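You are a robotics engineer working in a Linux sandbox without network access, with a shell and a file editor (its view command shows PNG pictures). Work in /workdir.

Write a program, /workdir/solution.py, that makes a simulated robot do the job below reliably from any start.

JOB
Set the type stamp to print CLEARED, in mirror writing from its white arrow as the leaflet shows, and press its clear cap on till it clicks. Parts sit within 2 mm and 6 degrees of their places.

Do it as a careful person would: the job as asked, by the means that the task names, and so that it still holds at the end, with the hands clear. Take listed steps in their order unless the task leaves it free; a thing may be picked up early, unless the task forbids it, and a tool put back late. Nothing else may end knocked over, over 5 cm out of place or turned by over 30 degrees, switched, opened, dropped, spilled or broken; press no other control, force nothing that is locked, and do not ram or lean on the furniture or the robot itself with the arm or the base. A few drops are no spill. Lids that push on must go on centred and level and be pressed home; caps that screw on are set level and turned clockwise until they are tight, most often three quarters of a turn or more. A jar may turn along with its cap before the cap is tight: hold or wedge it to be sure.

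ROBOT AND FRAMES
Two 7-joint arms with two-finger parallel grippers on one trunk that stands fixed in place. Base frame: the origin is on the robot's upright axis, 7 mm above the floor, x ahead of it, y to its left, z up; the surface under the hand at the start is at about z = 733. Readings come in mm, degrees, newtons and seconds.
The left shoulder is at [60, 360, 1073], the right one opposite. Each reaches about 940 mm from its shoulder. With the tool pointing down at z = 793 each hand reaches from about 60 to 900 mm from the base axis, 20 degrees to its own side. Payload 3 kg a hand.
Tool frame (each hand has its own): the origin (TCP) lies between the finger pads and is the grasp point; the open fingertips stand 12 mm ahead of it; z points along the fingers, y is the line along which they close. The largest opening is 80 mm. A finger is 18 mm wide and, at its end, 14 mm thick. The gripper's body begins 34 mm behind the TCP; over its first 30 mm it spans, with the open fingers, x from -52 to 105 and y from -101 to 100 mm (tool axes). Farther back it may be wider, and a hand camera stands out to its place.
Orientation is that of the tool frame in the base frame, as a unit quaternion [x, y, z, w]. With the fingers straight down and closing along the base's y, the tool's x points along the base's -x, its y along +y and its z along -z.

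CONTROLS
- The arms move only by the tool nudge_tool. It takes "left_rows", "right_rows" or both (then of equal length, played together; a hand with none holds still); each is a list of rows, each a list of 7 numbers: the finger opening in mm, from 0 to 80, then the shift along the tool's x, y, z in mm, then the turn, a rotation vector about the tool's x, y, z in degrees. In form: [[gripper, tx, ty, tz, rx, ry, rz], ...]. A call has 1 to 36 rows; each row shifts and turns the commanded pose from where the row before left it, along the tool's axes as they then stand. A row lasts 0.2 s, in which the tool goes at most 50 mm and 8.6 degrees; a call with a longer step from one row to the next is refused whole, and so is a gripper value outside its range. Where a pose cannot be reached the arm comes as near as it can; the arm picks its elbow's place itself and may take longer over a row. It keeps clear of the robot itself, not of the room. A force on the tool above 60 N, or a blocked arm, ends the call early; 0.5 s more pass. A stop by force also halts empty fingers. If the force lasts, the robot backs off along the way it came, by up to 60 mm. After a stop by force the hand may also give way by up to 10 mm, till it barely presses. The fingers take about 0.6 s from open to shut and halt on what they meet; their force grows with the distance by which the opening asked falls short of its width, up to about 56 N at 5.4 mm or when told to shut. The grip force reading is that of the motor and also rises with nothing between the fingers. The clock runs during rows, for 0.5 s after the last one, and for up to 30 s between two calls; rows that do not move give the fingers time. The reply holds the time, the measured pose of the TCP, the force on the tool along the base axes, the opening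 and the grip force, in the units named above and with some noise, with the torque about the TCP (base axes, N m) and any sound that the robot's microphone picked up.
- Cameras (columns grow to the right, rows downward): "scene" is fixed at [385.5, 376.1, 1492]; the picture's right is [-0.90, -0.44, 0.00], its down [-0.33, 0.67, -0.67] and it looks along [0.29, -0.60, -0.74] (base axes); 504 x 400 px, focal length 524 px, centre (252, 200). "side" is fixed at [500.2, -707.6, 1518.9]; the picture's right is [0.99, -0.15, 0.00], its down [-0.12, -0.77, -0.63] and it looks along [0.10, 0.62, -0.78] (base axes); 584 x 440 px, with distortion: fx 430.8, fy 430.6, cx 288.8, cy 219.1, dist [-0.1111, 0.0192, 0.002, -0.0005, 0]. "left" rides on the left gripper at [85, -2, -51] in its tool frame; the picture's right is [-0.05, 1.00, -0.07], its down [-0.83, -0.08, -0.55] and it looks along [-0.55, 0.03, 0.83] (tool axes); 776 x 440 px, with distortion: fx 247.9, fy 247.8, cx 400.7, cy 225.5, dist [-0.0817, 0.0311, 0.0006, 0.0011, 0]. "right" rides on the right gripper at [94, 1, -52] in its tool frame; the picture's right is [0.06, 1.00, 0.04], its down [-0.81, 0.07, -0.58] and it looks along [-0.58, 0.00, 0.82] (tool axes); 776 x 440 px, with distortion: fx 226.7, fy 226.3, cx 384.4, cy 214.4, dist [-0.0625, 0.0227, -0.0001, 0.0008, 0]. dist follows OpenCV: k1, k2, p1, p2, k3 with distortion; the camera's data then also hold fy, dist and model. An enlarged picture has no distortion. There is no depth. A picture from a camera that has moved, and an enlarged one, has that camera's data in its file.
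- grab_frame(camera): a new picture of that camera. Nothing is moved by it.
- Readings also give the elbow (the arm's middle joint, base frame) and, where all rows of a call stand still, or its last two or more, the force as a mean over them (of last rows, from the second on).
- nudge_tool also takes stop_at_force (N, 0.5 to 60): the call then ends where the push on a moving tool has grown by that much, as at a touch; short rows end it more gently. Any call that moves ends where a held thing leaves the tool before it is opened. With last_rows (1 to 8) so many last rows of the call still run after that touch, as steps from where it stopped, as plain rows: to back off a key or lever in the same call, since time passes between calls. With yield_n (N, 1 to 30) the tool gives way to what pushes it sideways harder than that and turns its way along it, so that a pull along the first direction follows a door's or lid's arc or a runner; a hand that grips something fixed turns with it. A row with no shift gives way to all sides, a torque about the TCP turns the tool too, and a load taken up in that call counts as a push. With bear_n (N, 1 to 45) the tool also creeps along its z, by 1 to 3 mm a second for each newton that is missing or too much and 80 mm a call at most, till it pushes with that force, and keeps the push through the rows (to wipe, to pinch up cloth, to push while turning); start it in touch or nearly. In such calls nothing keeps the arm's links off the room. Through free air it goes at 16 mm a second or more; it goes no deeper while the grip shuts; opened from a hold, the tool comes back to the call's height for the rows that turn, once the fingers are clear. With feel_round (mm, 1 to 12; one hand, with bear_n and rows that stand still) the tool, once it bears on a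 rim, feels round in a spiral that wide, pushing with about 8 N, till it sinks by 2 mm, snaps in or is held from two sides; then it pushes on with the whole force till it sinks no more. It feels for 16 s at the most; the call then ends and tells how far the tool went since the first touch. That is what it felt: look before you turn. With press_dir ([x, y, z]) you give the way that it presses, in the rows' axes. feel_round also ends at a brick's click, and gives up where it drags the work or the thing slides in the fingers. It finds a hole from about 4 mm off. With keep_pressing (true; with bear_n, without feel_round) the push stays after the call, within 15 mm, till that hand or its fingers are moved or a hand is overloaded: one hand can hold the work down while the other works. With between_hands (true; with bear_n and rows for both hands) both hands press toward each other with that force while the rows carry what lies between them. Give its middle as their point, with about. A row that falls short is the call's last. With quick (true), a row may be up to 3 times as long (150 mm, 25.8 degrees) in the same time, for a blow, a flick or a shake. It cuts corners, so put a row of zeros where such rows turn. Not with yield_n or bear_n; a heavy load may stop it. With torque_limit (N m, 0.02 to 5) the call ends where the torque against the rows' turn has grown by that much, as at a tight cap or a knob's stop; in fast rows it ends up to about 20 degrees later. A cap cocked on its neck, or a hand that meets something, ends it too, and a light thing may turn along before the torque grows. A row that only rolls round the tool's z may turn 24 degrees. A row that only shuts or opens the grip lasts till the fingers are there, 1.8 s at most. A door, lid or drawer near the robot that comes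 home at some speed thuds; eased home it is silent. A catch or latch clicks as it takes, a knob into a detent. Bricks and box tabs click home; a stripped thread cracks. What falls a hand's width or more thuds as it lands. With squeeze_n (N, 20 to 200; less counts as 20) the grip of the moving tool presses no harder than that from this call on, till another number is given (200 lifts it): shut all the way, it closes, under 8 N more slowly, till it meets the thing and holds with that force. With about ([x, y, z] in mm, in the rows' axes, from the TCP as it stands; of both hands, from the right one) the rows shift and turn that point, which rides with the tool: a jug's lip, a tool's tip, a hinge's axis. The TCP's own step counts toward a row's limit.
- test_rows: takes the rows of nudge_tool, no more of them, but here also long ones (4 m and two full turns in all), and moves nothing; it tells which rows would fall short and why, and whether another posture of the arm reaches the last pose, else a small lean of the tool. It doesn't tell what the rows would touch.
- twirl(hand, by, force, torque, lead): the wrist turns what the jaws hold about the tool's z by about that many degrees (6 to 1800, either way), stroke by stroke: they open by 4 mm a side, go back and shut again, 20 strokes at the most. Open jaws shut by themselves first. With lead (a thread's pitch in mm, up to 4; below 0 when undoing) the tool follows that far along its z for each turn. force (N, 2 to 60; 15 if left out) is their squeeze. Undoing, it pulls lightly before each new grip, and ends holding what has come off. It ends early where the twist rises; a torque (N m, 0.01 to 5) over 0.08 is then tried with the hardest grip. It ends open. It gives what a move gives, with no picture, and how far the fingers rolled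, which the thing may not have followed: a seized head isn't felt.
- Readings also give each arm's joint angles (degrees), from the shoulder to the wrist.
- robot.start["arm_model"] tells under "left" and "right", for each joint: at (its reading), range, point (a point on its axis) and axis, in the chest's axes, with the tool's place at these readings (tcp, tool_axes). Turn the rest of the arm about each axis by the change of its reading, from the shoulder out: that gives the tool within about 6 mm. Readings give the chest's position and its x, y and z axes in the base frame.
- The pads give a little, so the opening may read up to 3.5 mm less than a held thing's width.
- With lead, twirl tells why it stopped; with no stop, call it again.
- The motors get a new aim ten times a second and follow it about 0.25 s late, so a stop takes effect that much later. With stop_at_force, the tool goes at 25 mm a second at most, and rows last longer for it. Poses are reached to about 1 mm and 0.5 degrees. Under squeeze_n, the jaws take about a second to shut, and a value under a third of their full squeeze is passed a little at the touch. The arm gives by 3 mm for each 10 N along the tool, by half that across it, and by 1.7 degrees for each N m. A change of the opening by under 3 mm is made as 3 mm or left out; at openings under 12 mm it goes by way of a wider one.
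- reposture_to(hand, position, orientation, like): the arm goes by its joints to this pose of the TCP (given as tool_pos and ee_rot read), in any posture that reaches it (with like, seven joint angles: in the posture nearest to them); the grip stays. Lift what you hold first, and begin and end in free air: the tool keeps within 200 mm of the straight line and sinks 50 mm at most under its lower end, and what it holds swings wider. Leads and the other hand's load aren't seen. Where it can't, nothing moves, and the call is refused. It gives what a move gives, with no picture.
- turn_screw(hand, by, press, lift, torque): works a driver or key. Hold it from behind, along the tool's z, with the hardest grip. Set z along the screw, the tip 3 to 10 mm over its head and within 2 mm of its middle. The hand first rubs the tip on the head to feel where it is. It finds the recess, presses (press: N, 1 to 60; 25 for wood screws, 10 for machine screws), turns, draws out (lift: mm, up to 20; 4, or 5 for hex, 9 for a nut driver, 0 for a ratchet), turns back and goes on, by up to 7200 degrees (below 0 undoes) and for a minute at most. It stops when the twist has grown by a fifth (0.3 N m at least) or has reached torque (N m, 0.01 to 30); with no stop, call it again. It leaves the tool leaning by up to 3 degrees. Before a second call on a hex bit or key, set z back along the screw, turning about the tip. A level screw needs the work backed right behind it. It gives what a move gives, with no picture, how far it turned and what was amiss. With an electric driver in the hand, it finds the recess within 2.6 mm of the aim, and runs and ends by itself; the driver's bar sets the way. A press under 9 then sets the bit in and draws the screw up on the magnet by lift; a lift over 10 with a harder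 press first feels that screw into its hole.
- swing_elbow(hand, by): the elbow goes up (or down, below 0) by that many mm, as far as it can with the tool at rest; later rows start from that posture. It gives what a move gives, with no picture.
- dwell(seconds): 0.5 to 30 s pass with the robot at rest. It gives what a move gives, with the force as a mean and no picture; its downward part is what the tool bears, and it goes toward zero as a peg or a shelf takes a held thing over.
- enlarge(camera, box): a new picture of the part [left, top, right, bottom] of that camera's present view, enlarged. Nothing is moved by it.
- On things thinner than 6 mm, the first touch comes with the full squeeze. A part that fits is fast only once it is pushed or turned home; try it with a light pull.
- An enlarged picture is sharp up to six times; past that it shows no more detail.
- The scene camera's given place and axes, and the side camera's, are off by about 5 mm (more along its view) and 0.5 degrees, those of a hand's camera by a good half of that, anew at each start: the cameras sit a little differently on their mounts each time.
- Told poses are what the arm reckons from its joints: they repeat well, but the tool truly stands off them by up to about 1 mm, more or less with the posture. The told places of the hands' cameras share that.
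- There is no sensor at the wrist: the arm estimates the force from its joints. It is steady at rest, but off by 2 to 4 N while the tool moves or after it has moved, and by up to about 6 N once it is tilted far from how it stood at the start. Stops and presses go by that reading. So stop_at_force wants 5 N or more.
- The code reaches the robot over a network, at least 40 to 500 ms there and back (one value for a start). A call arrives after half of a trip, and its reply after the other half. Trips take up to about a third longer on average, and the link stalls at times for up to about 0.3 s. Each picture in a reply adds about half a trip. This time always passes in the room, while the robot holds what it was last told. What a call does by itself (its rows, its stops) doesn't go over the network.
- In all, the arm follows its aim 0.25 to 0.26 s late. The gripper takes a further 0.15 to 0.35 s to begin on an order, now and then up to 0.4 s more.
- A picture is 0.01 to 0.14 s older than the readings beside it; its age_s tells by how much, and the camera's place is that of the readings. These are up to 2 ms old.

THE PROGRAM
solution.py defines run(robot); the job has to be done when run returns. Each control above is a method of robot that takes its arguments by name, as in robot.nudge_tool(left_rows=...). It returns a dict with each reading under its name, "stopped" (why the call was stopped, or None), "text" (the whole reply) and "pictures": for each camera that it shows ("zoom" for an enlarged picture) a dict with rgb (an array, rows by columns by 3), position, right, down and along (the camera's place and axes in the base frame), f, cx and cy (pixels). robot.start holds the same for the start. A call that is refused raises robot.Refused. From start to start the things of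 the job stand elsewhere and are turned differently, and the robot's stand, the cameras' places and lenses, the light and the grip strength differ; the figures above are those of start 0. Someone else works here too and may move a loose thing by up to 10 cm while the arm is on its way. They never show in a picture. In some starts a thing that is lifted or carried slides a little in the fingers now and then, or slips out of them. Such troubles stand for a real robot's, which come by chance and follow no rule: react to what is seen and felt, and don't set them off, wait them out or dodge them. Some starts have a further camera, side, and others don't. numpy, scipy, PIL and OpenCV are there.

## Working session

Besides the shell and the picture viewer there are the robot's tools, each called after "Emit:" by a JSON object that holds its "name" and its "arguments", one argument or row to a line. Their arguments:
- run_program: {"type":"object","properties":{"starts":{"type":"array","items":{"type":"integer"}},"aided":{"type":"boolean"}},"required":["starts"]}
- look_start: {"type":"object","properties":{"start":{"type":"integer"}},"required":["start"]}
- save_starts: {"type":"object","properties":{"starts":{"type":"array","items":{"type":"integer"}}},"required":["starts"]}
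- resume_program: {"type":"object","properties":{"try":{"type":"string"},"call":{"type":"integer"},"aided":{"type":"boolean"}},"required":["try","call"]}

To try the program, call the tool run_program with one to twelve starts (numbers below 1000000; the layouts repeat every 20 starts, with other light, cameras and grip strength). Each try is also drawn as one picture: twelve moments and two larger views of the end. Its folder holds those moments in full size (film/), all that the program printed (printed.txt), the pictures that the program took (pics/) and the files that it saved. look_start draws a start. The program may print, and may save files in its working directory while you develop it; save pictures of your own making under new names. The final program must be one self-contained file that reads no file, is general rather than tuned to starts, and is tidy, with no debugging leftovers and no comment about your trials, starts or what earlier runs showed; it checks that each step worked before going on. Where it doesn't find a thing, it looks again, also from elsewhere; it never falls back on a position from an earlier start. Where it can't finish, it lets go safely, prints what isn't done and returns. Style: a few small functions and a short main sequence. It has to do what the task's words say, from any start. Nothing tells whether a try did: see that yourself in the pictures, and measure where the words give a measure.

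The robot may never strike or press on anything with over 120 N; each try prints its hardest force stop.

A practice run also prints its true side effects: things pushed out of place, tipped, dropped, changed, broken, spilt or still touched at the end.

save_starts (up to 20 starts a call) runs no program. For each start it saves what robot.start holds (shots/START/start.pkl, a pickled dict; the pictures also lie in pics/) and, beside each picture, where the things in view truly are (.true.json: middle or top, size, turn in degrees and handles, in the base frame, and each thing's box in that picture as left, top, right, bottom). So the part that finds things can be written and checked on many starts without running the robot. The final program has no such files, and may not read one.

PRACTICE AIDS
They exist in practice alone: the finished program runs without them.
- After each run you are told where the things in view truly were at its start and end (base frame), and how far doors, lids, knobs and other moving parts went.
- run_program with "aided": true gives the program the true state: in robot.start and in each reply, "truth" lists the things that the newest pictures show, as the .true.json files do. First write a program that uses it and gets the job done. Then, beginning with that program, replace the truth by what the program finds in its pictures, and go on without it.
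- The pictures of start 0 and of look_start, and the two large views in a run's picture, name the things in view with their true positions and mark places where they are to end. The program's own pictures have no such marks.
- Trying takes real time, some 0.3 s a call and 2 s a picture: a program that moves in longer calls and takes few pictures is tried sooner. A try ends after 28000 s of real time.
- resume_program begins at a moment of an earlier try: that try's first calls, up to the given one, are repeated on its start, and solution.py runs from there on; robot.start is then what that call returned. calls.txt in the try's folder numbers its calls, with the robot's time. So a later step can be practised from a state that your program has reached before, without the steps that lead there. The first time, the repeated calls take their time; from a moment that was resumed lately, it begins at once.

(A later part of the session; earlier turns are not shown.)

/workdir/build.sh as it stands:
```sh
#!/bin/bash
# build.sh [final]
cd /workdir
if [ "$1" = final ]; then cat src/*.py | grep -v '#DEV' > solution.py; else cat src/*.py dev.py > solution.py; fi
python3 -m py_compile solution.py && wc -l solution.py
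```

Emit:
{"name": "run_program", "arguments": {
  "starts": [102,109,44,48],
  "aided": true
}}

```text
start 102: the program ran to its end; ended at 509 s after 357 calls; force stops 0; side effects: none; picture: runs/029_start102/film.png
truly, at the start (base frame, mm): stamp holder middle [717.0, -43.0, 755.0], turned 19.0 degrees; letter c block middle [632.0, 167.0, 756.0], turned 122.0 degrees; letter l block middle [712.0, 156.0, 756.0], turned -110.0 degrees; letter e block middle [716.0, 256.0, 756.0], turned 36.0 degrees; letter a block middle [625.0, 244.0, 756.0], turned -166.0 degrees; letter r block middle [676.0, 158.0, 756.0], turned -89.0 degrees; letter e block middle [614.0, 210.0, 756.0], turned 152.0 degrees; letter d block middle [651.0, 197.0, 756.0], turned -58.0 degrees; stamp cap middle [752.0, -234.0, 759.0], turned -99.0 degrees; letter p block middle [671.0, 234.0, 756.0], turned -86.0 degrees; type tray middle [672.0, 189.0, 746.0], turned -89.0 degrees; letter b block middle [718.0, 189.0, 756.0], turned -92.0 degrees; cap tray middle [755.0, -226.0, 746.0], turned -87.0 degrees; type stamp leaflet middle [940.0, 113.0, 873.0], turned -85.0 degrees
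truly, at the end (base frame, mm): stamp holder middle [720.0, -46.0, 755.0], turned 18.0 degrees; letter c block middle [767.0, -31.0, 771.0], turned 18.0 degrees; letter l block middle [751.0, -36.0, 771.0], turned 19.0 degrees; letter e block middle [736.0, -41.0, 771.0], turned 19.0 degrees; letter a block middle [721.0, -46.0, 771.0], turned 19.0 degrees; letter r block middle [705.0, -51.0, 771.0], turned 18.0 degrees; letter e block middle [690.0, -56.0, 771.0], turned 18.0 degrees; letter d block middle [674.0, -61.0, 771.0], turned 18.0 degrees; stamp cap middle [720.0, -46.0, 773.0], turned -162.0 degrees; letter p block middle [671.0, 234.0, 756.0], turned -86.0 degrees
relay C; fC; fE; fA; MIS; cocked

start 109: the program ran to its end; ended at 548 s after 326 calls; force stops 0; side effects: none; picture: runs/029_start109/film.png
truly, at the start (base frame, mm): stamp holder middle [717.0, -36.0, 747.0], turned -170.0 degrees; letter c block middle [635.0, 206.0, 748.0], turned -81.0 degrees; letter l block middle [688.0, 166.0, 748.0], turned 135.0 degrees; letter e block middle [574.0, 220.0, 748.0], turned -172.0 degrees; letter a block middle [601.0, 128.0, 748.0], turned -174.0 degrees; letter r block middle [606.0, 167.0, 748.0], turned 55.0 degrees; letter e block middle [672.0, 239.0, 748.0], turned 169.0 degrees; letter d block middle [637.0, 149.0, 748.0], turned 125.0 degrees; stamp cap middle [809.0, -237.0, 750.0], turned -46.0 degrees; letter p block middle [633.0, 242.0, 748.0], turned -73.0 degrees; type tray middle [644.0, 198.0, 737.0], turned -76.0 degrees; letter b block middle [688.0, 209.0, 748.0], turned -79.0 degrees
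truly, at the end (base frame, mm): stamp holder middle [722.0, -35.0, 747.0], turned -171.0 degrees; letter c block middle [671.0, -43.0, 764.0], turned -171.0 degrees; letter l block middle [688.0, -40.0, 764.0], turned -171.0 degrees; letter e block middle [705.0, -37.0, 764.0], turned -170.0 degrees; letter a block middle [722.0, -34.0, 764.0], turned -170.0 degrees; letter r block middle [739.0, -32.0, 764.0], turned -170.0 degrees; letter e block middle [756.0, -29.0, 764.0], turned -170.0 degrees; letter d block middle [773.0, -26.0, 764.0], turned -171.0 degrees; stamp cap middle [722.0, -35.0, 767.0], turned 9.0 degrees; letter p block middle [633.0, 242.0, 748.0], turned -73.0 degrees
fC; fE; relay R; relay E; fE; MIS; cocked

start 44: the program ran to its end; ended at 498 s after 331 calls; force stops 0; side effects: none; picture: runs/029_start44/film.png
truly, at the start (base frame, mm): stamp holder middle [750.0, 66.0, 756.0], turned 79.0 degrees; letter c block middle [666.0, 265.0, 758.0], turned 60.0 degrees; letter l block middle [704.0, 254.0, 758.0], turned 80.0 degrees; letter e block middle [664.0, 216.0, 758.0], turned -127.0 degrees; letter a block middle [620.0, 212.0, 758.0], turned -61.0 degrees; letter r block middle [663.0, 305.0, 758.0], turned 148.0 degrees; letter e block middle [608.0, 275.0, 758.0], turned -171.0 degrees; letter d block middle [629.0, 244.0, 758.0], turned 162.0 degrees; stamp cap middle [772.0, -176.0, 760.0], turned 100.0 degrees; letter p block middle [627.0, 305.0, 758.0], turned -56.0 degrees; cap tray middle [771.0, -166.0, 746.0], turned -73.0 degrees; type tray middle [651.0, 266.0, 747.0], turned -59.0 degrees; letter b block middle [690.0, 290.0, 758.0], turned -62.0 degrees
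truly, at the end (base frame, mm): stamp holder middle [753.0, 66.0, 756.0], turned 78.0 degrees; letter c block middle [764.0, 118.0, 774.0], turned 78.0 degrees; letter l block middle [760.0, 101.0, 774.0], turned 78.0 degrees; letter e block middle [757.0, 83.0, 774.0], turned 78.0 degrees; letter a block middle [753.0, 67.0, 774.0], turned 78.0 degrees; letter r block middle [750.0, 49.0, 774.0], turned 78.0 degrees; letter e block middle [746.0, 32.0, 774.0], turned 78.0 degrees; letter d block middle [742.0, 15.0, 774.0], turned 78.0 degrees; stamp cap middle [753.0, 66.0, 777.0], turned -102.0 degrees; letter p block middle [627.0, 305.0, 758.0], turned -56.0 degrees; type tray middle [651.0, 266.0, 747.0], turned -59.0 degrees; letter b block middle [690.0, 290.0, 758.0], turned -62.0 degrees
relay A; relay cap; MIS; cocked

start 48: the program ran to its end; ended at 500 s after 292 calls; force stops 0; side effects: none; picture: runs/029_start48/film.png
truly, at the start (base frame, mm): stamp holder middle [636.0, -1.0, 752.0], turned -179.0 degrees; letter c block middle [589.0, 214.0, 754.0], turned 19.0 degrees; letter l block middle [615.0, 172.0, 754.0], turned -129.0 degrees; letter e block middle [610.0, 263.0, 754.0], turned -13.0 degrees; letter a block middle [657.0, 150.0, 754.0], turned -44.0 degrees; letter r block middle [634.0, 212.0, 754.0], turned -97.0 degrees; letter e block middle [686.0, 178.0, 754.0], turned 166.0 degrees; letter d block middle [708.0, 254.0, 754.0], turned -99.0 degrees; stamp cap middle [663.0, -137.0, 756.0], turned -88.0 degrees; letter p block middle [650.0, 256.0, 754.0], turned -77.0 degrees; letter b block middle [701.0, 220.0, 754.0], turned -83.0 degrees; type tray middle [657.0, 212.0, 744.0], turned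 -80.0 degrees; cap tray middle [679.0, -140.0, 743.0], turned -80.0 degrees; type stamp leaflet middle [892.0, 114.0, 870.0], turned -85.0 degrees
truly, at the end (base frame, mm): stamp holder middle [636.0, -1.0, 752.0], turned -178.0 degrees; letter c block middle [584.0, -3.0, 770.0], turned -178.0 degrees; letter l block middle [601.0, -2.0, 770.0], turned -178.0 degrees; letter e block middle [619.0, -2.0, 770.0], turned -178.0 degrees; letter a block middle [636.0, -1.0, 770.0], turned -178.0 degrees; letter r block middle [654.0, 0.0, 770.0], turned -178.0 degrees; letter e block middle [671.0, 0.0, 770.0], turned -178.0 degrees; letter d block middle [688.0, 1.0, 770.0], turned -178.0 degrees; stamp cap middle [636.0, -1.0, 773.0], turned 2.0 degrees; letter p block middle [649.0, 256.0, 754.0], turned -77.0 degrees
fA; fD; MIS; cocked
```

```bash
cd /workdir && ./build.sh final && python3 lint.py && wc -l solution.py && cp solution.py final_v5.py
```

```text
1338 solution.py
unused ['_', '__init__', 'run']
long calibrate 27
long pick 29
long lower_into 27
[] ['        self.red = 100 * np.log((self.rgb[..., 0] + 6) / (self.rgb[..., 1] + 6))', '    lightness = 60 * np.log(fingers.rgb[..., 1] + 10)', '    paleness, hits = np.log((view.rgb[..., 2] + 6) / (view.rgb[..., 0] + 6)), []', '        plan = np.log(view.sample(view.rgb, apply(spot, grid(130, 130, 2.0))) + 10)']
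1338 solution.py
```

```bash
cd /workdir && sed -n 1,480p solution.py
```

```text
"""Sets the type stamp to CLEARED and presses its cap on.

Poses are 4 x 4 matrices in the base frame; lengths are in mm and angles in degrees.
A part's frame sits in the middle of its top face. Part sizes are nominal: they are
multiplied by the kit's scale, which is measured on the holder.
"""
from contextlib import suppress
from dataclasses import dataclass, replace
from functools import cache
from itertools import product

import cv2
import numpy as np
from scipy import ndimage
from scipy.optimize import least_squares
from scipy.spatial.transform import Rotation

WORD = "CLEARED"
REACH, TOUCH, SQUEEZE, HARDEST_BEAR = 697.0, 7.0, 40.0, 45.0
UP = np.array([0.0, 0.0, 1.0])


class Setback(Exception):
    """A step did not work out; the scene has to be looked at afresh."""


class Impasse(Setback):
    """A setback after many looks or tries, which is not worth many more."""


@dataclass(eq=False)
class Part:
    """A box. For a fallen block it is the level box round it, and `face` is the block's pose in that box."""
    name: str
    pose: np.ndarray
    size: np.ndarray
    face: np.ndarray = None

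    @property
    def fallen(self):
        return self.face is not None

    @property
    def lying(self):
        return self.fallen and abs(self.face[2, 2]) < 0.2


# ---------------------------------------------------------------- geometry

def shift(x=0.0, y=0.0, z=0.0):
    pose = np.eye(4)
    pose[:3, 3] = x, y, z
    return pose


def turn(x=0.0, y=0.0, z=0.0):
    pose = np.eye(4)
    pose[:3, :3] = cv2.Rodrigues(np.radians([x, y, z], dtype=float))[0]
    return pose


DOWN = turn(x=180)
inv, norm = np.linalg.inv, np.linalg.norm


def nudged(pose, step):
    return pose @ shift(*step[:3]) @ turn(*step[3:6])


def place(pose):
    return pose[:3, 3]


def apply(pose, points):
    return np.asarray(points, float) @ pose[:3, :3].T + place(pose)


def distance(pose, other):
    return norm(place(pose)[:2] - place(other)[:2])


def rotvec(pose):
    return Rotation.from_matrix(pose[:3, :3]).as_rotvec(degrees=True)


def bearing(vector):
    return np.degrees(np.arctan2(vector[1], vector[0]))


def wrap(angle):
    return (angle + 180) % 360 - 180


def yaw_of(pose):
    """The turn about the vertical that is left when a pose's lean is taken out."""
    return bearing([pose[0, 0] + pose[1, 1], pose[1, 0] - pose[0, 1]])


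def level(point, yaw):
    return shift(*point) @ turn(z=yaw)


def grid(length, width, step):
    x, y = (np.arange(-(n // 2), n // 2 + 1) * step for n in (int(length / step), int(width / step)))
    return np.stack([*np.meshgrid(x, y), np.zeros((len(y), len(x)))], -1)


# ---------------------------------------------------------------- cameras and arms

class View:
    """An undistorted picture, with its camera corrected by a calibration."""

    def __init__(self, picture, tool, correction):
        self.rgb = picture["rgb"].astype(np.float32)
        self.red = 100 * np.log((self.rgb[..., 0] + 6) / (self.rgb[..., 1] + 6))
        self.gold = self.rgb @ np.float32([0.3, 0.7, -0.7])
        self.tint = -4 * self.red
        self.f, self.centre = picture["f"], np.array([picture["cx"], picture["cy"]]) - 0.5
        self.told = np.eye(4)
        self.told[:3] = np.transpose([picture[k] for k in ("right", "down", "along", "position")])
        self.tool = tool
        self.correct(correction)

    def correct(self, correction):
        self.camera = nudged(self.told, correction)
        self.eye, self.inverse = place(self.camera), inv(self.camera)

    def project(self, points):
        local = apply(self.inverse, points)
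        return self.centre + self.f * local[..., :2] / np.maximum(local[..., 2:], 1.0)

    def hit(self, pixel, height):
        ray = self.camera[:3, :3] @ np.append((pixel - self.centre) / self.f, 1)
        return self.eye + ray * (height - self.eye[2]) / min(ray[2], -1e-3)

    def slide(self, pose, height):
        """A pose moved along the line of sight to a height."""
        return shift(*self.hit(self.project(place(pose)), height) - place(pose)) @ pose

    def shows(self, points):
        pixels = self.project(points)
        return ((pixels > 0) & (pixels < self.rgb.shape[1::-1])).all()

    def faces(self, plane):
        eye = apply(inv(plane), self.eye)
        return eye[2] > 0.25 * norm(eye)

    def sample(self, image, points, outside=0.0):
        return read_pixels(image, self.project(points), outside)


def read_pixels(image, pixels, outside=0.0):
    flat = pixels.reshape(-1, pixels.shape[-2], 2).astype(np.float32)
    values = cv2.remap(image, flat, None, cv2.INTER_LINEAR, borderValue=(outside,) * 3)
    return values.reshape(pixels.shape[:-1] + image.shape[2:])


def blur(image, sigma):
    return cv2.GaussianBlur(np.float32(image), (0, 0), sigma)


class Arm:
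    def __init__(self, robot, name):
        self.robot, self.name, self.reading = robot, name, robot.start
        self.side = 1 if name == "left" else -1
        self.shoulder = np.add(robot.start["chest position"], robot.start["arm_model"][name]["point"][0])
        self.aim, self.jaws, self.clicked = self.tool, 80.0, False
        self.correction = np.zeros(6)
        self.lens = View(robot.start["pictures"][name], self.tool, self.correction)

    @property
    def tool(self):
        pose = shift(*self.reading[self.name + "_tool_pos"])
        pose[:3, :3] = Rotation.from_quat(self.reading[self.name + "_ee_rot"]).as_matrix()
        return pose

    @property
    def opening(self):
        return self.reading[self.name + "_opening"]

    @property
    def swivel(self):
        return abs(self.reading[self.name + "_joint angles"][2])

    def wrist(self, pose):
        """About the last joint's angle at a pose, and the yaw unwound to go with it."""
        straight = 180 + bearing(place(pose) - self.shoulder)
        angle = wrap(self.side * (yaw_of(pose @ DOWN) - straight) + 45) - 45
        return angle, straight + self.side * angle

    def stretch(self, pose):
        """How far the wrist is from the shoulder at a pose."""
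        x, y, z = apply(inv(pose), self.shoulder)
        return np.hypot(np.hypot(x, y) - 88, z + 207)

    def play(self, poses, **options):
        """Leads the tool through poses, one row each; tells whether it was stopped."""
        for first in range(0, len(poses), 36):
            rows = []
            for pose in poses[first:first + 36]:
                step = inv(self.aim) @ pose
                rows.append([float(v) for v in (self.jaws, *place(step), *rotvec(step))])
                self.aim = pose
            self.reading = self.robot.nudge_tool(**{self.name + "_rows": rows}, **options)
            self.clicked |= "snap" in str(self.reading.get("heard"))
            lag = inv(self.tool) @ self.aim
            if self.reading["stopped"] or norm(place(lag)) > 1.5 or norm(rotvec(lag)) > 1:
                self.aim = self.tool
            if self.reading["stopped"]:
                return True
        return False

    def path(self, start, goal, stride):
        """Poses on a straight line, turning the way round that the wrist allows."""
        yaws = [self.wrist(pose)[1] for pose in (start, goal)]
        ends = np.array([[*place(pose), yaw, *rotvec(turn(z=-yaw) @ pose @ DOWN)]
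                         for pose, yaw in zip((start, goal), yaws)])
        way = ends[1] - ends[0]
        count = int(max(norm(way[:3]) / stride, (abs(way[3]) + norm(way[4:])) / 8.4)) + 1
        return [level(q[:3], q[3]) @ turn(*q[4:]) @ DOWN for q in np.linspace(*ends, count + 1)[1:]]

    def go(self, *goals, stride=35.0, **options):
        poses = [self.aim]
        for goal in goals:
            poses += self.path(poses[-1], goal, stride)
        return self.play(poses[1:] + poses[-1:], **options)

    def sink(self, height, stride=1.2, force=TOUCH):
        """Goes straight down to a height; tells whether the tool met something first."""
        return self.go(shift(z=height - self.tool[2, 3]) @ self.aim, stride=stride, stop_at_force=force)

    def bear(self, force, wiggle=0.0):
        circles = [shift(wiggle * np.cos(angle), wiggle * np.sin(angle)) @ self.aim for angle in range(14)]
        self.play(circles + [self.aim], bear_n=force, press_dir=(-self.aim[2, :3]).tolist())

    def rise(self, by):
        self.go(shift(z=by) @ self.aim, stride=10)

    def line_up(self, goal):
        """Sinks by up to 5 mm in small steps, until the tool, which sticks and slips, is right over a goal."""
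        for gain in (0.8, 0.6, 0.6, 0.6, 0.6):
            miss, twist = apply(goal, 25 * UP) - apply(self.tool, 25 * UP), rotvec(inv(self.tool) @ goal)
            if norm(miss[:2]) < 0.33 and abs(twist).max() < 0.45:
                return
            pivot = self.aim @ shift(z=25) @ turn(*gain * twist) @ shift(z=-25)
            self.play([shift(*gain * miss[:2], -1) @ pivot])

    def set_jaws(self, opening, **options):
        self.jaws = opening
        self.play([self.aim], **options)

    def park(self):
        """Takes the hand out of the way, and brings the elbow back up if it has swung aside."""
        rest = level([380, 430 * self.side, 1020], 180) @ DOWN
        if norm(place(rest) - place(self.aim)) > 20:
            self.go(shift(z=max(0, 900 - self.aim[2, 3])) @ self.aim, rest, stride=45)
        if self.swivel > 12:
            with suppress(self.robot.Refused):
                self.reading = self.robot.reposture_to(
                    hand=self.name, position=place(rest).tolist(), orientation=[0, 1, 0, 0],
                    like=[12 * self.side, -38, 0, 161, 0, 57, 12 * self.side])
                self.aim = self.tool

    def look(self, points, most=6.0):
        """A picture from the hand's camera, enlarged on the given points."""
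        pixels = self.lens.project(apply(self.lens.tool @ inv(self.tool), points)).reshape(-1, 2)
        full = np.array(self.lens.rgb.shape[1::-1], float)
        low, high = np.clip(pixels.min(0), 0, full), np.clip(pixels.max(0), 0, full)
        size = full * max(1 / most, *((high - low) / full))
        corner = np.clip((low + high - size) / 2, 0, full - size)
        reply = self.robot.enlarge(camera=self.name, box=[float(v) for v in (*corner, *(corner + size))])
        return View(reply["pictures"]["zoom"], self.tool, self.correction)


def around(pose, length, width, depth=0.0):
    """The corners of a box that hangs from a pose."""
    return apply(pose, [[x * length / 2, y * width / 2, -z * depth]
                        for x in (-1, 1) for y in (-1, 1) for z in (0, 1)])


# ---------------------------------------------------------------- fitting shapes to pictures

def outline(corners, longest=8.0):
    """Short edges along a polygon's sides, keeping off its corners."""
    edges = []
    for a, b in zip(corners, np.roll(corners, -1, 0)):
        length = norm(b - a)
        stops = a + np.outer(np.linspace(1.2, length - 1.2, int(length / longest) + 2), (b - a) / length)
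        edges += zip(stops, stops[1:])
    return np.array(edges)


def rectangle(length, width, x=0.0, z=0.0):
    return np.array([[x + i * length / 2, j * width / 2, z] for i, j in ((-1, -1), (1, -1), (1, 1), (-1, 1))])


def unhidden(edges, eye, boxes):
    """Which edges can be seen past the boxes, each given as its top's pose and its size."""
    seen = np.ones(len(edges), bool)
    for top, size in boxes:
        inverse = inv(top @ shift(z=-size[2] / 2))
        start = apply(inverse, eye)
        ray = apply(inverse, edges) - start + 1e-9
        cuts = np.array([(sign * np.array(size) / 2 - start) / ray for sign in (-1, 1)])
        seen &= (cuts.min(0).max(-1) > np.minimum(cuts.max(0).min(-1), 1)).all(1)
    return seen


def seek_edges(view, image, edges, reach):
    """Seeks edges within `reach` mm of where they are expected.

    A one-channel image has to rise to an edge's right; in colour, any change counts.
    Gives a function for how far edges lie from what was found, and how many are in view.
    """
    ends = view.project(edges)
    zoom = view.f / norm(edges.mean(1) - view.eye, axis=1)
    along = ends[:, 1] - ends[:, 0]
    across = along[:, ::-1] * [-1, 1] / (norm(along, axis=1)[:, None] + 1e-9)
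    span = max(2.0, reach * np.median(zoom))
    steps = np.arange(-int(2 * span) - 3, int(2 * span) + 4) / 2
    spine = ends[:, :1] + np.linspace(0, 1, 15)[:, None] * along[:, None]
    strips = spine[:, :, None] + steps[:, None] * across[:, None, None]
    in_view = ((strips > 0) & (strips < np.array(image.shape[1::-1]) - 1)).all((1, 2, 3))
    slope = 2 * ndimage.gaussian_filter1d(read_pixels(image, strips).mean(1), 1.6, axis=1, order=1)
    slope = norm(slope, axis=-1) if image.ndim == 3 else slope
    peaks = slope * (slope >= ndimage.maximum_filter1d(slope, 3, axis=1))
    best = (peaks * np.exp(-0.7 * (steps / span) ** 2))[:, 3:-3].argmax(1) + 3
    before, peak, after = (slope[np.arange(len(best)), best + k] for k in (-1, 0, 1))
    offset = steps[best] + np.clip((before - after) / (before - 2 * peak + after - 1e-9), -1, 1) / 4
    spots = ends.mean(1) + across * offset[:, None]
    found = in_view & (peak > 0.8) & (peak >= np.maximum(before, after))

    def misses(moved):
        return (((view.project(moved).mean(1) - spots) * across).sum(1) / zoom)[found]
    return misses, in_view.sum()


def fit(expect, slack, reaches, start=None):
    """Finds the numbers, each about `slack` from zero, at which the expected edges match.

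    expect(numbers) lists (view, image, edges). Also gives the share of edges that match.
    """
    slack = np.array(slack, float)
    free = slack > 0
    numbers = np.zeros(len(slack)) if start is None else np.array(start, float)

    def misfit(scaled):
        numbers[free] = scaled * slack[free]
        return np.concatenate([misses(edges) for (misses, _), (_, _, edges) in zip(sought, expect(numbers))])

    def cost(scaled):
        miss = misfit(scaled) / tolerance
        return np.append(miss / (1 + miss ** 2) ** 0.375, scaled)

    for reach in reaches:
        sought = [seek_edges(*entry, reach) for entry in expect(numbers)]
        tolerance = max(0.12, reach / 5)
        left = misfit(least_squares(cost, numbers[free] / slack[free], method="lm", ftol=1e-4).x)
    return numbers, (abs(left) < 0.35).sum() / max(8, sum(count for _, count in sought))


def align(pose, sights, slack, reaches=(3.0, 1.5, 0.7)):
    """Refines a pose from (view, image, edges in the part's frame); gives it and the matching share."""
    sights = [sight for sight in sights if len(sight[2])]
    if not sights:
        return pose, 0.0

    def expect(step):
        moved = nudged(pose, step)
        return [(view, image, apply(moved, edges)) for view, image, edges in sights]
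    step, share = fit(expect, slack, reaches)
    return nudged(pose, step), share


def best_of(matches):
    return max(matches, key=lambda match: match[1])


def first_good(matches):
    """Of matches listed from the likeliest on, the first that is about as good as the best."""
    return next(match for match in matches if match[1] > best_of(matches)[1] - 0.06)


# ---------------------------------------------------------------- the holder and the cameras' errors

HOLDER = np.array([152.0, 44.0, 29.0])
PAD = (9.0, 9.3, 9.8)
FRAME, SOCKET, PITCH, DEPTH, ARROW = (122.0, 24.05), (14.45, 18.4), 17.0, 9.0, 70.5


def ladder(filled=0):
    """The edges of the brass frame's top: its outside and its empty sockets."""
    sockets = [outline(rectangle(*SOCKET, (3 - k) * PITCH)) for k in range(filled, 7)]
    return np.concatenate([outline(rectangle(*FRAME)[::-1])] + sockets)


def spot_ladder(view, centre, span, yaws=range(0, 180, 3), scales=np.arange(0.88, 1.16, 0.04)):
    """The likeliest places of the empty frame round a point, as (score, pose, scale)."""
    def detail(image):
        return blur(image, 0.8) - blur(image, 4)

    x, y = np.moveaxis(grid(144, 34, 1.0)[..., :2], -1, 0)
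    patterns = [detail((abs(x) < FRAME[0] * k / 2) & (abs(y) < FRAME[1] * k / 2)
                       & ((np.cos(2 * np.pi * x / k / PITCH) < -0.85) | (abs(y) > SOCKET[1] * k / 2)))
                for k in scales]
    hits, image = [], view.gold
    for yaw in yaws:
        points = apply(level(centre, yaw), grid(span + 144, span + 34, 1.0))
        plan = detail(view.sample(image, points))
        energy = np.sqrt(x.size * (cv2.blur(plan ** 2, x.shape[::-1]) + 9))[17:-17, 72:-72]
        for scale, pattern in zip(scales, patterns):
            scores = cv2.matchTemplate(plan, pattern / norm(pattern), cv2.TM_CCORR) / energy
            row, column = np.unravel_index(scores.argmax(), scores.shape)
            hits.append((scores.max(), level(points[row + 17, column + 72], yaw), scale))
    return sorted(hits, key=lambda hit: -hit[0])


def toward_arrow(views, pose, scale):
    """The holder's pose with its x axis pointing to the end that bears the white arrow."""
    def whiteness(end):
        patch = apply(end @ shift(ARROW * scale, 0, -DEPTH * scale), grid(2, 2, 1.0))
        return max(view.sample(view.rgb[..., 2], patch).mean() for view in views)
    return max(pose, pose @ turn(z=180), key=whiteness)


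def pad_edges(opening):
    """Where the dark pads end, on the side of the fingers that faces the camera."""
    outer = opening / 2 + PAD[1]
    sides = [[[PAD[0], outer, z - 4], [PAD[0], outer, z]] for z in (0, 4, 8)]
    tips = [[[PAD[0], outer - y, PAD[2]], [PAD[0], outer - y - 2, PAD[2]]] for y in (1, 3, 5)]
    edges = np.array(sides + tips)
    return np.concatenate([edges, edges[:, ::-1] * [1, -1, 1]])


def sight_ladder(view, guess, scale):
    """The pose at which the empty frame fits one close picture, and the share of edges that match."""
    tries = []
    for _, pose, size in spot_ladder(view, place(guess), 60, yaw_of(guess) + np.arange(-3, 4, 1.5),
                                     scale * np.arange(0.86, 1.15, 0.02))[:4]:
        pose[:3, 3] = view.eye + (place(pose) - view.eye) * scale / size
        tries.append(align(pose, [(view, view.gold, ladder() * scale)], [5, 5, 5, 0.5, 0.5, 3], (2, 1, 0.5)))
    return best_of(tries)


def calibrate(fingers, opening, views, guess, scale):
    """Solves for the camera's correction, the holder's pose and the kit's scale together."""
    def expect_pads(correction):
        for view in (fingers, *views):
            view.correct(correction)
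        return [(fingers, lightness, pads)]

    def misses(numbers):
        expect_pads(numbers[:6])
        edges = apply(level(numbers[6:9], numbers[9]), frame * numbers[10])
        return [miss(edges) for miss in sought] + [2 * pad_misses(pads), numbers[3:6]]

    frame, pads = ladder(), apply(fingers.tool, pad_edges(opening))
    lightness = 60 * np.log(fingers.rgb[..., 1] + 10)
    correction, share = fit(expect_pads, [5, 5, 8, 0.3, 0.3, 0.3], (13, 6, 3, 1.5, 0.5))
    pad_misses, _ = seek_edges(*expect_pads(correction)[0], 0.5)
    sighted = [(view, *sight_ladder(view, guess, scale)) for view in views]
    sought = [seek_edges(view, view.gold, apply(pose, frame * scale), 0.5)[0]
              for view, pose, matching in sighted if matching > 0.7]
    while share > 0.8 and len(sought) >= 3:
        numbers = [*correction, *place(guess), yaw_of(guess), scale]
        for loss in ("linear", "soft_l1"):
            numbers = least_squares(lambda n: np.concatenate(misses(n)), numbers, loss=loss, f_scale=0.3).x
        *errors, pad_error, _ = [np.percentile(abs(miss), 80) for miss in misses(numbers)]
        if max(errors) < 0.8 and pad_error < 1.2:
            return numbers[:6], toward_arrow(views, level(numbers[6:9], numbers[9]), numbers[10]), numbers[10]
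        del sought[np.argmax(errors)]
    raise Setback("the pictures of the fingers and the holder do not agree")


# ---------------------------------------------------------------- the letter blocks

BLOCK = np.array([14.0, 18.0, 24.0])
RELIEF, WOOD_TOP, STROKE = 1.2, 2.4, 0.93
PATCH = grid(20, 20, 0.5)
LEANS = [turn(z=yaw) @ turn(y=tilt) for tilt, step in ((0, 360), (25, 45), (50, 24), (70, 20), (90, 10))
```

```bash
cd /workdir && sed -n 480,920p solution.py
```

```text
LEANS = [turn(z=yaw) @ turn(y=tilt) for tilt, step in ((0, 360), (25, 45), (50, 24), (70, 20), (90, 10))
         for yaw in range(0, 360, step)]


def arc(x, y, rx, ry, first=90, last=270):
    angles = np.radians(np.linspace(first, last, 16))
    return list(zip(x + rx * np.cos(angles), y + ry * np.sin(angles)))


MIRRORED = {
    "C": [arc(-0.64, 0, 4.09, 5.5, -133, 133)],
    "L": [[(3.2, 5.5), (3.2, -5.5), (-3.2, -5.5)]],
    "E": [[(-3.1, 5.5), (3.1, 5.5), (3.1, -5.5), (-3.1, -5.5)], [(3.1, 0), (-2.05, 0)]],
    "A": [[(-3.9, -5.5), (0, 5.5), (3.9, -5.5)], [(-2.6, -2), (2.6, -2)]],
    "R": [[(3.2, -5.5), (3.2, 5.5), *arc(0, 2.63, 3.0, 2.87), (3.2, -0.25)], [(0.2, -0.25), (-3.2, -5.5)]],
    "D": [[(3.35, -5.5), (3.35, 5.5), *arc(2.3, 0, 5.7, 5.5), (3.35, -5.5)]],
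    "P": [[(3.2, -5.5), (3.2, 5.5), *arc(0, 2.45, 3.2, 3.05), (3.2, -0.6)]],
    "B": [[(3.2, 0.35), *arc(0, -2.58, 3.2, 2.92), (3.2, -5.5), (3.2, 5.5), *arc(0.2, 2.93, 2.8, 2.57)]],
}


@cache
def glyph(letter):
    """A letter's face drawn at 20 pixels a mm, its centroid, and edges with the ink on their right."""
    ink = np.zeros((481, 481), np.uint8)
    strokes = [np.int32(np.round(np.array(stroke) * 20 + 240)) for stroke in MIRRORED[letter]]
    cv2.polylines(ink, strokes, False, 1, round(40 * STROKE))
    rims = [(rim[::24, 0] - 240) / 20 for rim in cv2.findContours(ink, cv2.RETR_LIST, cv2.CHAIN_APPROX_NONE)[0]]
    edges = np.concatenate([np.stack([rim[:-1], rim[1:]], 1) for rim in rims])
    centroid = (np.argwhere(ink).mean(0)[::-1] - 240) / 20
    straight = norm(edges[:, 1] - edges[:, 0], axis=1) > 1.1
    return blur(ink, 8), np.append(centroid, 0), np.pad(edges[straight], ((0, 0), (0, 0), (0, 1)))


@cache
def templates():
    """Every letter at every turn, round its centroid."""
    names = [(letter, yaw) for letter in MIRRORED for yaw in range(0, 360, 4)]
    faces = [read_pixels(glyph(letter)[0], apply(level(glyph(letter)[1], -yaw), PATCH)[..., :2] * 20 + 240)
             for letter, yaw in names]
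    return names, np.array([standardised(face) for face in faces])


def standardised(values):
    values = values.ravel() - values.mean()
    return values / (norm(values) + 1e-9)


def red_blobs(view):
    """Patches of red ink, cut out at several strengths, as their middle and their pixels' label."""
    red = blur(view.red, 0.7)
    for strength in (14, 22, 32, 44, 58, 75):
        count, labels, stats, middles = cv2.connectedComponentsWithStats(np.uint8(red > strength))
        for k in range(1, count):
            if stats[k, cv2.CC_STAT_AREA] > 30:
                yield middles[k], stats[k, 2:4].max(), labels, k


def read_face(view, ink, plane, scale):
    """Reads ink whose centroid lies at a plane's origin; gives (score, letter, the block's pose)."""
    names, faces = templates()
    patch = apply(plane, PATCH * scale)
    inked = view.sample(ink, patch)
    scores = faces @ standardised(blur(inked, 0.7))
    letter, yaw = names[scores.argmax()]
    blue, beside = view.sample(view.rgb, patch)[..., 2], (inked < 0.1) * blur(inked, 2)
    on_plate = (blue * beside).sum() * inked.sum() > 1.3 * (blue * inked).sum() * beside.sum()
    return scores.max() * on_plate, letter, plane @ turn(z=yaw) @ shift(*(UP * RELIEF / 2 - glyph(letter)[1]) * scale)


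def readings(views, height, scale, leans):
    """All red patches, taken to be at a height, read on planes of these leans; the best reading first."""
    found = []
    for view in views:
        for middle, extent, labels, label in red_blobs(view):
            spot = shift(*view.hit(middle, height - RELIEF / 2))
            if 6 < extent * apply(view.inverse, place(spot))[2] / view.f < 26 and view.shows(around(spot, 17, 17)):
                ink = np.float32(labels == label)
                found += [read_face(view, ink, spot @ lean, scale) for lean in leans if view.faces(spot @ lean)]
    return sorted(found, key=lambda reading: -reading[0])


def read_letters(views, height, scale):
    """The upright blocks in some pictures, taken to have their tops at a height."""
    blocks = []
    for score, letter, pose in readings(views, height, scale, [turn()]):
        if score > 0.85 and all(distance(pose, other.pose) > 11 for other in blocks):
            blocks.append(Part(letter, pose, BLOCK * scale))
    return blocks


def boxed(letter, face, scale):
    """A fallen block, in a box whose x axis points the way that the letter faces."""
    across = face[:3, abs(face[2, :2]).argmin()]
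    frame = level(place(face), bearing(across) + np.copysign(90, np.cross(across, face[:3, 2])[2]))
    corners = apply(inv(frame), around(face, *BLOCK * scale))
    low, high = corners.min(0), corners.max(0)
    pose = frame @ shift(*(low + high)[:2] / 2, high[2])
    return Part(letter, pose, high - low, inv(pose) @ face)


def letter_edges(letter, eye):
    """The outline of a raised letter as it shows from a place in its own frame."""
    edges = glyph(letter)[2].copy()
    facing = np.cross(edges[:, 1] - edges[:, 0], eye - edges[:, 0])[:, 2] > 0
    edges[facing, :, 2] = -RELIEF
    return edges


def side_edges(size, top, eye):
    """The borders of those sides of a box that face the eye."""
    rim, edges = rectangle(*size[:2]), np.zeros((0, 2, 3))
    for a, b in zip(rim, np.roll(rim, -1, 0)):
        if np.cross(b - a, eye - a)[2] < -0.2 * norm(b - a) * norm(eye - a):
            side = np.array([a - UP * top, b - UP * top, b - UP * size[2], a - UP * size[2]])
            edges = np.concatenate([edges, outline(side, 3.0)])
    return edges[edges[:, :, 2].max(1) < -top - 0.1]


def block_sights(view, letter, pose, scale, hiding=()):
    eye = apply(inv(pose), view.eye) / scale
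    ink = letter_edges(letter, eye)[:None if view.faces(pose) else 0]
    return [(view, image, scale * edges[unhidden(apply(pose, edges * scale), view.eye, hiding)])
            for image, edges in ((view.red, ink), (view.rgb, side_edges(BLOCK, WOOD_TOP, eye)))]


# ---------------------------------------------------------------- the leaflet and the cap

LEAFLET_WIDTH, LEAFLET_LEAN = 420, 0.5
CAP = np.array([126.8, 28.8, 28.4])


def spot_leaflet(view, near):
    """The middle of the leaflet's foot, a long pale edge beyond a point of the table; x points behind it."""
    paleness, hits = np.log((view.rgb[..., 2] + 6) / (view.rgb[..., 0] + 6)), []
    for yaw in np.arange(-35, 35, 0.7):
        points = apply(level(near, yaw) @ shift(130), grid(260, 1200, 2.0))
        plan = cv2.blur(view.sample(paleness, points, outside=9.0), (3, 5))
        rising = (plan[:, 5:] - plan[:, :-5] > 0.03) & (plan[:, 5:] < 0.5)
        cover = cv2.blur(np.float32(rising), (3, LEAFLET_WIDTH // 2), borderType=cv2.BORDER_CONSTANT)
        scores = cover - 0.002 * np.arange(cover.shape[1])
        row, column = np.unravel_index(scores.argmax(), scores.shape)
        hits.append((scores.max(), cover[row, column], level(points[row, column + 2], yaw)))
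    _, cover, foot = max(hits, key=lambda hit: hit[0])
    if cover < 0.7:
        raise Setback("the leaflet was not found")
    return foot


def spot_cap(view, centre, span, scale, leaflet):
    """The likeliest place of the cap's smooth, tinted top round a point, as (score, pose)."""
    x, y = np.round(CAP[:2] * scale / 3).astype(int)
    hits, image, eye = [], blur(view.tint, 0.7), apply(inv(leaflet), view.eye)
    for yaw in range(0, 180, 2):
        points = apply(level(centre, yaw), grid(span + 140, span + 40, 1.5))
        plan = blur(view.sample(image, points, outside=np.nan), 0.8)
        slopes = np.clip(np.nan_to_num(np.gradient(plan)) / 4, -1, 1)
        sides = [np.roll(cv2.dilate(cv2.blur(sign * slopes[axis], strip), np.ones((3, 3))), sign * offset, axis)
                 for axis, offset, strip in ((0, y, (2 * x, 1)), (1, x, (1, 2 * y))) for sign in (1, -1)]
        rough = cv2.blur(abs(slopes).max(0), (2 * x - 8, 2 * y - 8))
        rays = apply(inv(leaflet), points) - eye
        against_table = eye[0] - rays[..., 0] * eye[2] / rays[..., 2] < -20
        scores = ((np.min(sides, 0) + sides[0] + sides[1]) / 3 - rough / 2) * against_table
        hits.append((scores.max(), level(points[np.unravel_index(scores.argmax(), scores.shape)], yaw)))
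    return max(hits, key=lambda hit: hit[0])


def cap_sights(view, pose, scale, hiding=()):
    """The outline of the cap's top, and the foot of an end that faces the camera."""
    eye = apply(inv(pose), view.eye) / scale
    foot = outline(rectangle(*CAP[:2], z=-CAP[2])[::-1], 3.0)
    facing = (foot[:, :, 0] * np.sign(eye[0]) > CAP[0] / 2 - 0.1).all(1) & (abs(eye[0]) > CAP[0] / 2 + 10)
    edges = np.concatenate([outline(rectangle(*CAP[:2])[::-1], 6.0), foot[facing]]) * scale
    return [(view, view.tint, edges[unhidden(apply(pose, edges), view.eye, hiding)])]


# ---------------------------------------------------------------- keeping track of the work

TRAY_FLOOR, CRUISE = 4.0, 88.0
HAND = np.array([[x, side * y, -34] for x, y in ((-52, 30), (-26, 102), (26, 102), (110, 20)) for side in (-1, 1)])


class Bench:
    """The arms and all that has been seen. Seats 0 to 6 are the sockets, seat 7 is the cap's."""

    def __init__(self, robot):
        self.arms = [Arm(robot, "right"), Arm(robot, "left")]
        self.arm = self.arms[1]
        self.holder = self.leaflet = self.load = self.grip = None
        self.scale, self.filled, self.setbacks, self.loose, self.haunts = 1.0, 0, 0, [], []

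    @property
    def table(self):
        return self.holder[2, 3] - HOLDER[2] * self.scale

    def seat(self, k):
        x, height = ((3 - k) * PITCH, BLOCK[2]) if k < len(WORD) else (0, CAP[2])
        return shift(x * self.scale, 0, (height - DEPTH) * self.scale)

    def beside_holder(self, behind, left):
        return level([*place(self.holder)[:2], self.table], yaw_of(self.leaflet)) @ shift(behind, left)

    def neighbours(self, part=None):
        """All else that is known to stand about: loose parts, set letters and the holder's body and frame."""
        body = Part("body", self.holder @ shift(z=-DEPTH * self.scale), (HOLDER - UP * DEPTH) * self.scale)
        frame = Part("frame", self.holder, np.append(FRAME, DEPTH) * self.scale)
        letters = [Part(WORD[k], self.holder @ self.seat(k), BLOCK * self.scale) for k in range(self.filled)]
        return [other for other in self.loose if other is not part] + letters + [body, frame]

    def intrusion(self, tool):
        """How far the hand and its load reach into the room that the leaflet needs."""
        points = np.concatenate([HAND, around(self.grip, *self.load.size)]) if self.load else HAND
        x, y, z = apply(inv(self.leaflet) @ tool, points).T
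        return max(0, np.minimum(x - LEAFLET_LEAN * z + 8, 3 * (LEAFLET_WIDTH / 2 + 35 - abs(y))).max())

    def allows(self, arm, tool, leeway=0):
        return max(arm.stretch(tool) - REACH, abs(arm.wrist(tool)[0] + 45) - 155, self.intrusion(tool)) <= leeway

    def use(self, arm):
        if arm is not self.arm:
            self.arm.park()
        self.arm = arm

    def travel(self, arm, goal):
        """Takes a hand to a pose in free air, over the parts and round the leaflet."""
        self.use(arm)
        start = shift(z=max(0, self.table + CRUISE - arm.aim[2, 3])) @ arm.aim
        way = [shift(*-self.leaflet[:3, 0] * self.intrusion(pose)) @ pose
               for pose in arm.path(start, goal, 25 if self.load else 40)]
        if arm.go(*arm.path(arm.aim, start, 12 if self.load else 30), start, *way, stride=48):
            raise Setback("the hand was stopped on its way")

    def travel_askew(self, arm, goal):
        """Travels to a pose, but ends turned well away: a second picture tells distance from height."""
        angle = arm.wrist(goal)[0]
        poses = [goal @ turn(z=-arm.side * by) for by in (80, -80, 50, -50, 25, -25) if abs(angle + by + 45) < 135]
        self.travel(arm, next((pose for pose in poses if self.allows(arm, pose)), goal))

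    def hover(self, target, height, yaw=180, ahead=60, tilt=0, arm=None):
        """Brings a camera over a pose, or as near as it can safely get; gives the arm."""
        def remoteness(arm):
            return norm(place(target) - arm.shoulder) - 100 * (arm is self.arm)
        arm = arm or (self.arm if self.load else min(self.arms, key=remoteness))
        tool = level([*place(target)[:2], self.table + height], yaw) @ shift(-ahead) @ DOWN @ turn(y=tilt)
        while arm.stretch(tool) > REACH - 30 or self.intrusion(shift(15) @ tool):
            tool[:2, 3] += (arm.shoulder - place(tool))[:2] / 150
        self.travel(arm, tool)
        return arm

    def obstacles(self, view):
        """The hand, as boxes that hide things from its camera."""
        upright, half = view.tool @ DOWN, self.arm.opening / 2
        boxes = [(upright @ shift(z=70), (70, 200, 40))]
        for side in (-1, 1):
            boxes += [(upright @ shift(0, side * (half + 7), 34), (19, 17, 46)),
                      (upright @ shift(0, side * (half + 20), 34), (22, 30, 28))]
        return boxes


def take_bearings(bench, arm):
    """Finds the holder and the leaflet, and calibrates one hand's camera on the holder."""
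    bench.use(arm)
    arm.jaws = 80.0
    for x, y in ((600, 120), (620, 0), (520, 250), (480, 0)):
        arm.go(level([x, y * arm.side, 1060], 180) @ DOWN)
        overview = arm.look(around(shift(x + 100, 0, 750), 500, 800))
        score, guess, scale = spot_ladder(overview, [x + 60, 0, 768], 560)[0]
        if score > 0.55:
            break
    else:
        raise Setback("the holder was not found")
    if bench.holder is None or distance(bench.holder, guess) > 15:
        bench.holder, bench.scale = guess, scale
    bench.leaflet = spot_leaflet(overview, [*place(guess)[:2], bench.table])
    bench.hover(bench.beside_holder(-230, 0), CRUISE, ahead=0, arm=arm)
    fingers, views = arm.look(around(arm.tool, 50, 150)), []
    for stance in ((140, 180, 60, 0), (110, 130, 20, 0), (130, 180, 90, 20), (110, 230, 20, 0), (120, 180, 20, -15)):
        views.append(bench.hover(bench.holder, *stance, arm=arm).look(around(bench.holder, 180, 70)))
    arm.correction, bench.holder, bench.scale = calibrate(fingers, arm.opening, views, bench.holder, bench.scale)
    overview.correct(arm.correction)
    bench.leaflet = spot_leaflet(overview, [*place(guess)[:2], bench.table])


def holder_sights(bench, view, pose):
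    """What a picture shows of the frame and of the letters already in it."""
    scale, hiding = bench.scale, bench.obstacles(view)
    if bench.load and bench.load.name != "cap":
        hiding.append((view.tool @ bench.grip, bench.load.size + 1))
    blocks = [(pose @ bench.seat(k), BLOCK * scale + 1) for k in range(bench.filled)]
    letters = [apply(bench.seat(k), block_sights(view, WORD[k], top, scale, hiding)[0][2][::3])
               for k, (top, _) in enumerate(blocks)]
    frame = ladder(bench.filled) * scale
    return [(view, view.gold, frame[unhidden(apply(pose, frame), view.eye, hiding + blocks)]),
            (view, view.red, np.concatenate(letters + [frame[:0]]))]


def match_holder(bench, views, pose):
    sights = [sight for view in views for sight in holder_sights(bench, view, pose)]
    return align(pose, sights, [3, 3, 1, 0, 0, 2])


def track_holder(bench, earlier=None):
    """Measures the holder from where the hand is; gives the picture if it is still about there."""
    view = bench.arm.look(around(bench.holder, 140, 50))
    pose, share = match_holder(bench, [view], bench.holder)
    if share < 0.55:
        return None
    bench.holder = match_holder(bench, [earlier, view], pose)[0] if earlier else pose
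    return view


def tiles(arm, spot):
    """Four enlarged pictures that together cover a spot's surroundings."""
    return [arm.look(around(spot @ shift(x, y), 175, 175)) for x, y in product((-70, 70), repeat=2)]


def holder_guesses(bench, arm):
    """Where the holder may be, going by its letters or, while it is empty, by its frame."""
    if not bench.filled:
        view = arm.look(around(bench.beside_holder(0, 0), 330, 330))
        _, pose, _ = spot_ladder(view, place(bench.holder), 260, range(0, 180, 2), [bench.scale])[0]
        return [view], [toward_arrow([view], pose, bench.scale)]
    middle = bench.holder @ bench.seat(bench.filled // 2)
    views = tiles(arm, shift(*place(middle)))
    return views, [block.pose @ turn(z=yaw) @ inv(bench.seat(k))
                   for block in read_letters(views, middle[2, 3], bench.scale)
                   for k in range(bench.filled) if WORD[k] == block.name for yaw in (-3, 0, 3)]


def find_holder(bench):
    """Looks for the holder afresh, and makes sure of it in an enlarged picture."""
    for yaw, height in ((180, 200), (140, 170), (220, 170), (180, 260)):
        views, guesses = holder_guesses(bench, bench.hover(bench.holder, height, yaw, -20))
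        pose, _ = best_of(match_holder(bench, views, guess) for guess in guesses + [bench.holder])
        pose, share = match_holder(bench, [bench.arm.look(around(pose, 150, 60))], pose)
        if share > 0.68:
            bench.holder = pose
            return
    raise Setback("the holder was not found")


def loose_blocks(bench, views, height):
    return [block for block in read_letters(views, height, bench.scale)
            if (inv(bench.leaflet) @ block.pose)[0, 3] < -10
            and (abs(place(inv(bench.holder) @ block.pose)[:2]) > HOLDER[:2] / 2 + 5).any()]


def find_blocks(bench, spot):
    """The blocks that stand upright round a spot."""
    tops = spot @ shift(z=BLOCK[2] * bench.scale)
    return loose_blocks(bench, tiles(bench.hover(spot, 200, ahead=0), tops), tops[2, 3])


def find_fallen(bench, spot):
    """Looks at a spot from all sides for the next letter's block, which may lie any way up on anything."""
    arm, views = bench.hover(spot, 130), []
    arm.jaws = 80.0
    for angle in (90, 25, -40, -105, -170):
        yaw = 180 + bearing(place(spot) - arm.shoulder) + arm.side * angle
        bench.hover(spot, 100, yaw, -75, arm=arm)
        views.append(arm.look(around(spot @ turn(z=yaw) @ shift(15, 0, 15), 200, 170)))
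    return spot_fallen(bench, WORD[bench.filled], views)


def fallen_guesses(bench, letter, views):
    """Distinct poses at which a letter reads well in one picture, each with that picture; the best first."""
    def new(pose, view):
        return (inv(bench.leaflet) @ pose)[0, 3] < 0 and all(
            distance(view.slide(pose, other.pose[2, 3]), other.pose) > 6
            for other in bench.neighbours() if other.name in MIRRORED)

    def alike(pose, other):
        return distance(pose, other) < 30 and norm(rotvec(inv(pose) @ other)) < 18

    def flat(pose):
        return abs(pose[2, :3]).max() > 0.995

    hits = [(score + 0.05 * flat(pose), pose, view) for view, height in product(views, (10, 30, 50))
            for score, name, pose in readings([view], bench.table + height, bench.scale, LEANS)
            if score > 0.7 and name == letter and new(pose, view)]
    guesses = []
    for _, pose, view in sorted(hits, key=lambda hit: -hit[0]):
        if len(guesses) < 14 and not any(alike(pose, other) for other, _ in guesses):
            guesses.append((pose, view))
    return guesses


def spot_fallen(bench, letter, views):
    """Reads the letter in any one picture; three of the pictures must then show its block."""
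    def match(pose, views, slack=(12, 12, 12, 8, 8, 8)):
        sights = [sight for view in views if view.shows(around(pose, *BLOCK))
                  for sight in block_sights(view, letter, pose, bench.scale, hiding + bench.obstacles(view))]
        pose, share = align(pose, sights, slack)
        return pose, share * min(1, sum(len(edges) for _, _, edges in sights) / 24 / len(views))

    hiding = [(other.pose @ shift(z=-1), other.size - 2) for other in bench.neighbours()]
    for guess, view in fallen_guesses(bench, letter, views):
        guess, share = match(guess, [view])
        if share > 0.55:
            pose, _ = best_of(match(view.slide(guess, bench.table + height), views, (3, 3, 3, 2, 2, 2))
                              for height in range(4, 66, 2))
            pose, _ = match(pose, views)
            shares = sorted(match(pose, [view], [1] * 6)[1] for view in views)
            if shares[-3] > 0.63 and shares[-1] > 0.75:
                return [boxed(letter, pose, bench.scale)]
    return []


def confirm_cap(bench, wide, guess):
    """Looks from two more sides at what a wide picture showed; the cap may lie on something, or lean on it."""
    views = [bench.hover(guess, 130, yaw, 40).look(around(guess, 180, 90)) for yaw in (145, 215)]
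    matches = []
    for pitch, lift in product((0, -8, 8, -18, 18, -28, 28), range(0, 44, 7)):
        pose = wide.slide(guess, bench.table + TRAY_FLOOR + CAP[2] * bench.scale + lift) @ turn(y=pitch)
        sights = [sight for view in views for sight in cap_sights(view, pose, bench.scale)]
        matches.append(align(pose, sights, [4, 4, 2, 0.5, 2, 3], (5, 3, 1.5, 0.7)))
        if matches[-1][1] > 0.8:
            break
    return best_of(matches)


def find_cap(bench, spot):
    """The cap, if it is near a spot."""
    top = spot @ shift(z=CAP[2] * bench.scale)
    wide = bench.hover(spot, 200, ahead=0).look(around(top, 300, 360))
    score, seen = max((spot_cap(wide, place(top) + lift * UP, 300, bench.scale, bench.leaflet)
                       for lift in ((0, 18, 38) if bench.haunts else (0,))), key=lambda hit: hit[0])
    on_holder = bench.holder @ bench.seat(len(WORD))
    for guess, likely in ((seen, score > 0.4), (on_holder, distance(spot, on_holder) < 40)):
        pose, share = confirm_cap(bench, wide, guess) if likely else (guess, 0)
        if share > 0.6:
            return [Part("cap", pose, CAP * bench.scale)]
    return []


def locate(bench, name):
    """The loose parts of a name; missing ones are sought where they were last, then all round the holder."""
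    def known():
        return [part for part in bench.loose if part.name == name]

    side, finders = (-1, [find_cap]) if name == "cap" else (1, [find_blocks, find_fallen])
```

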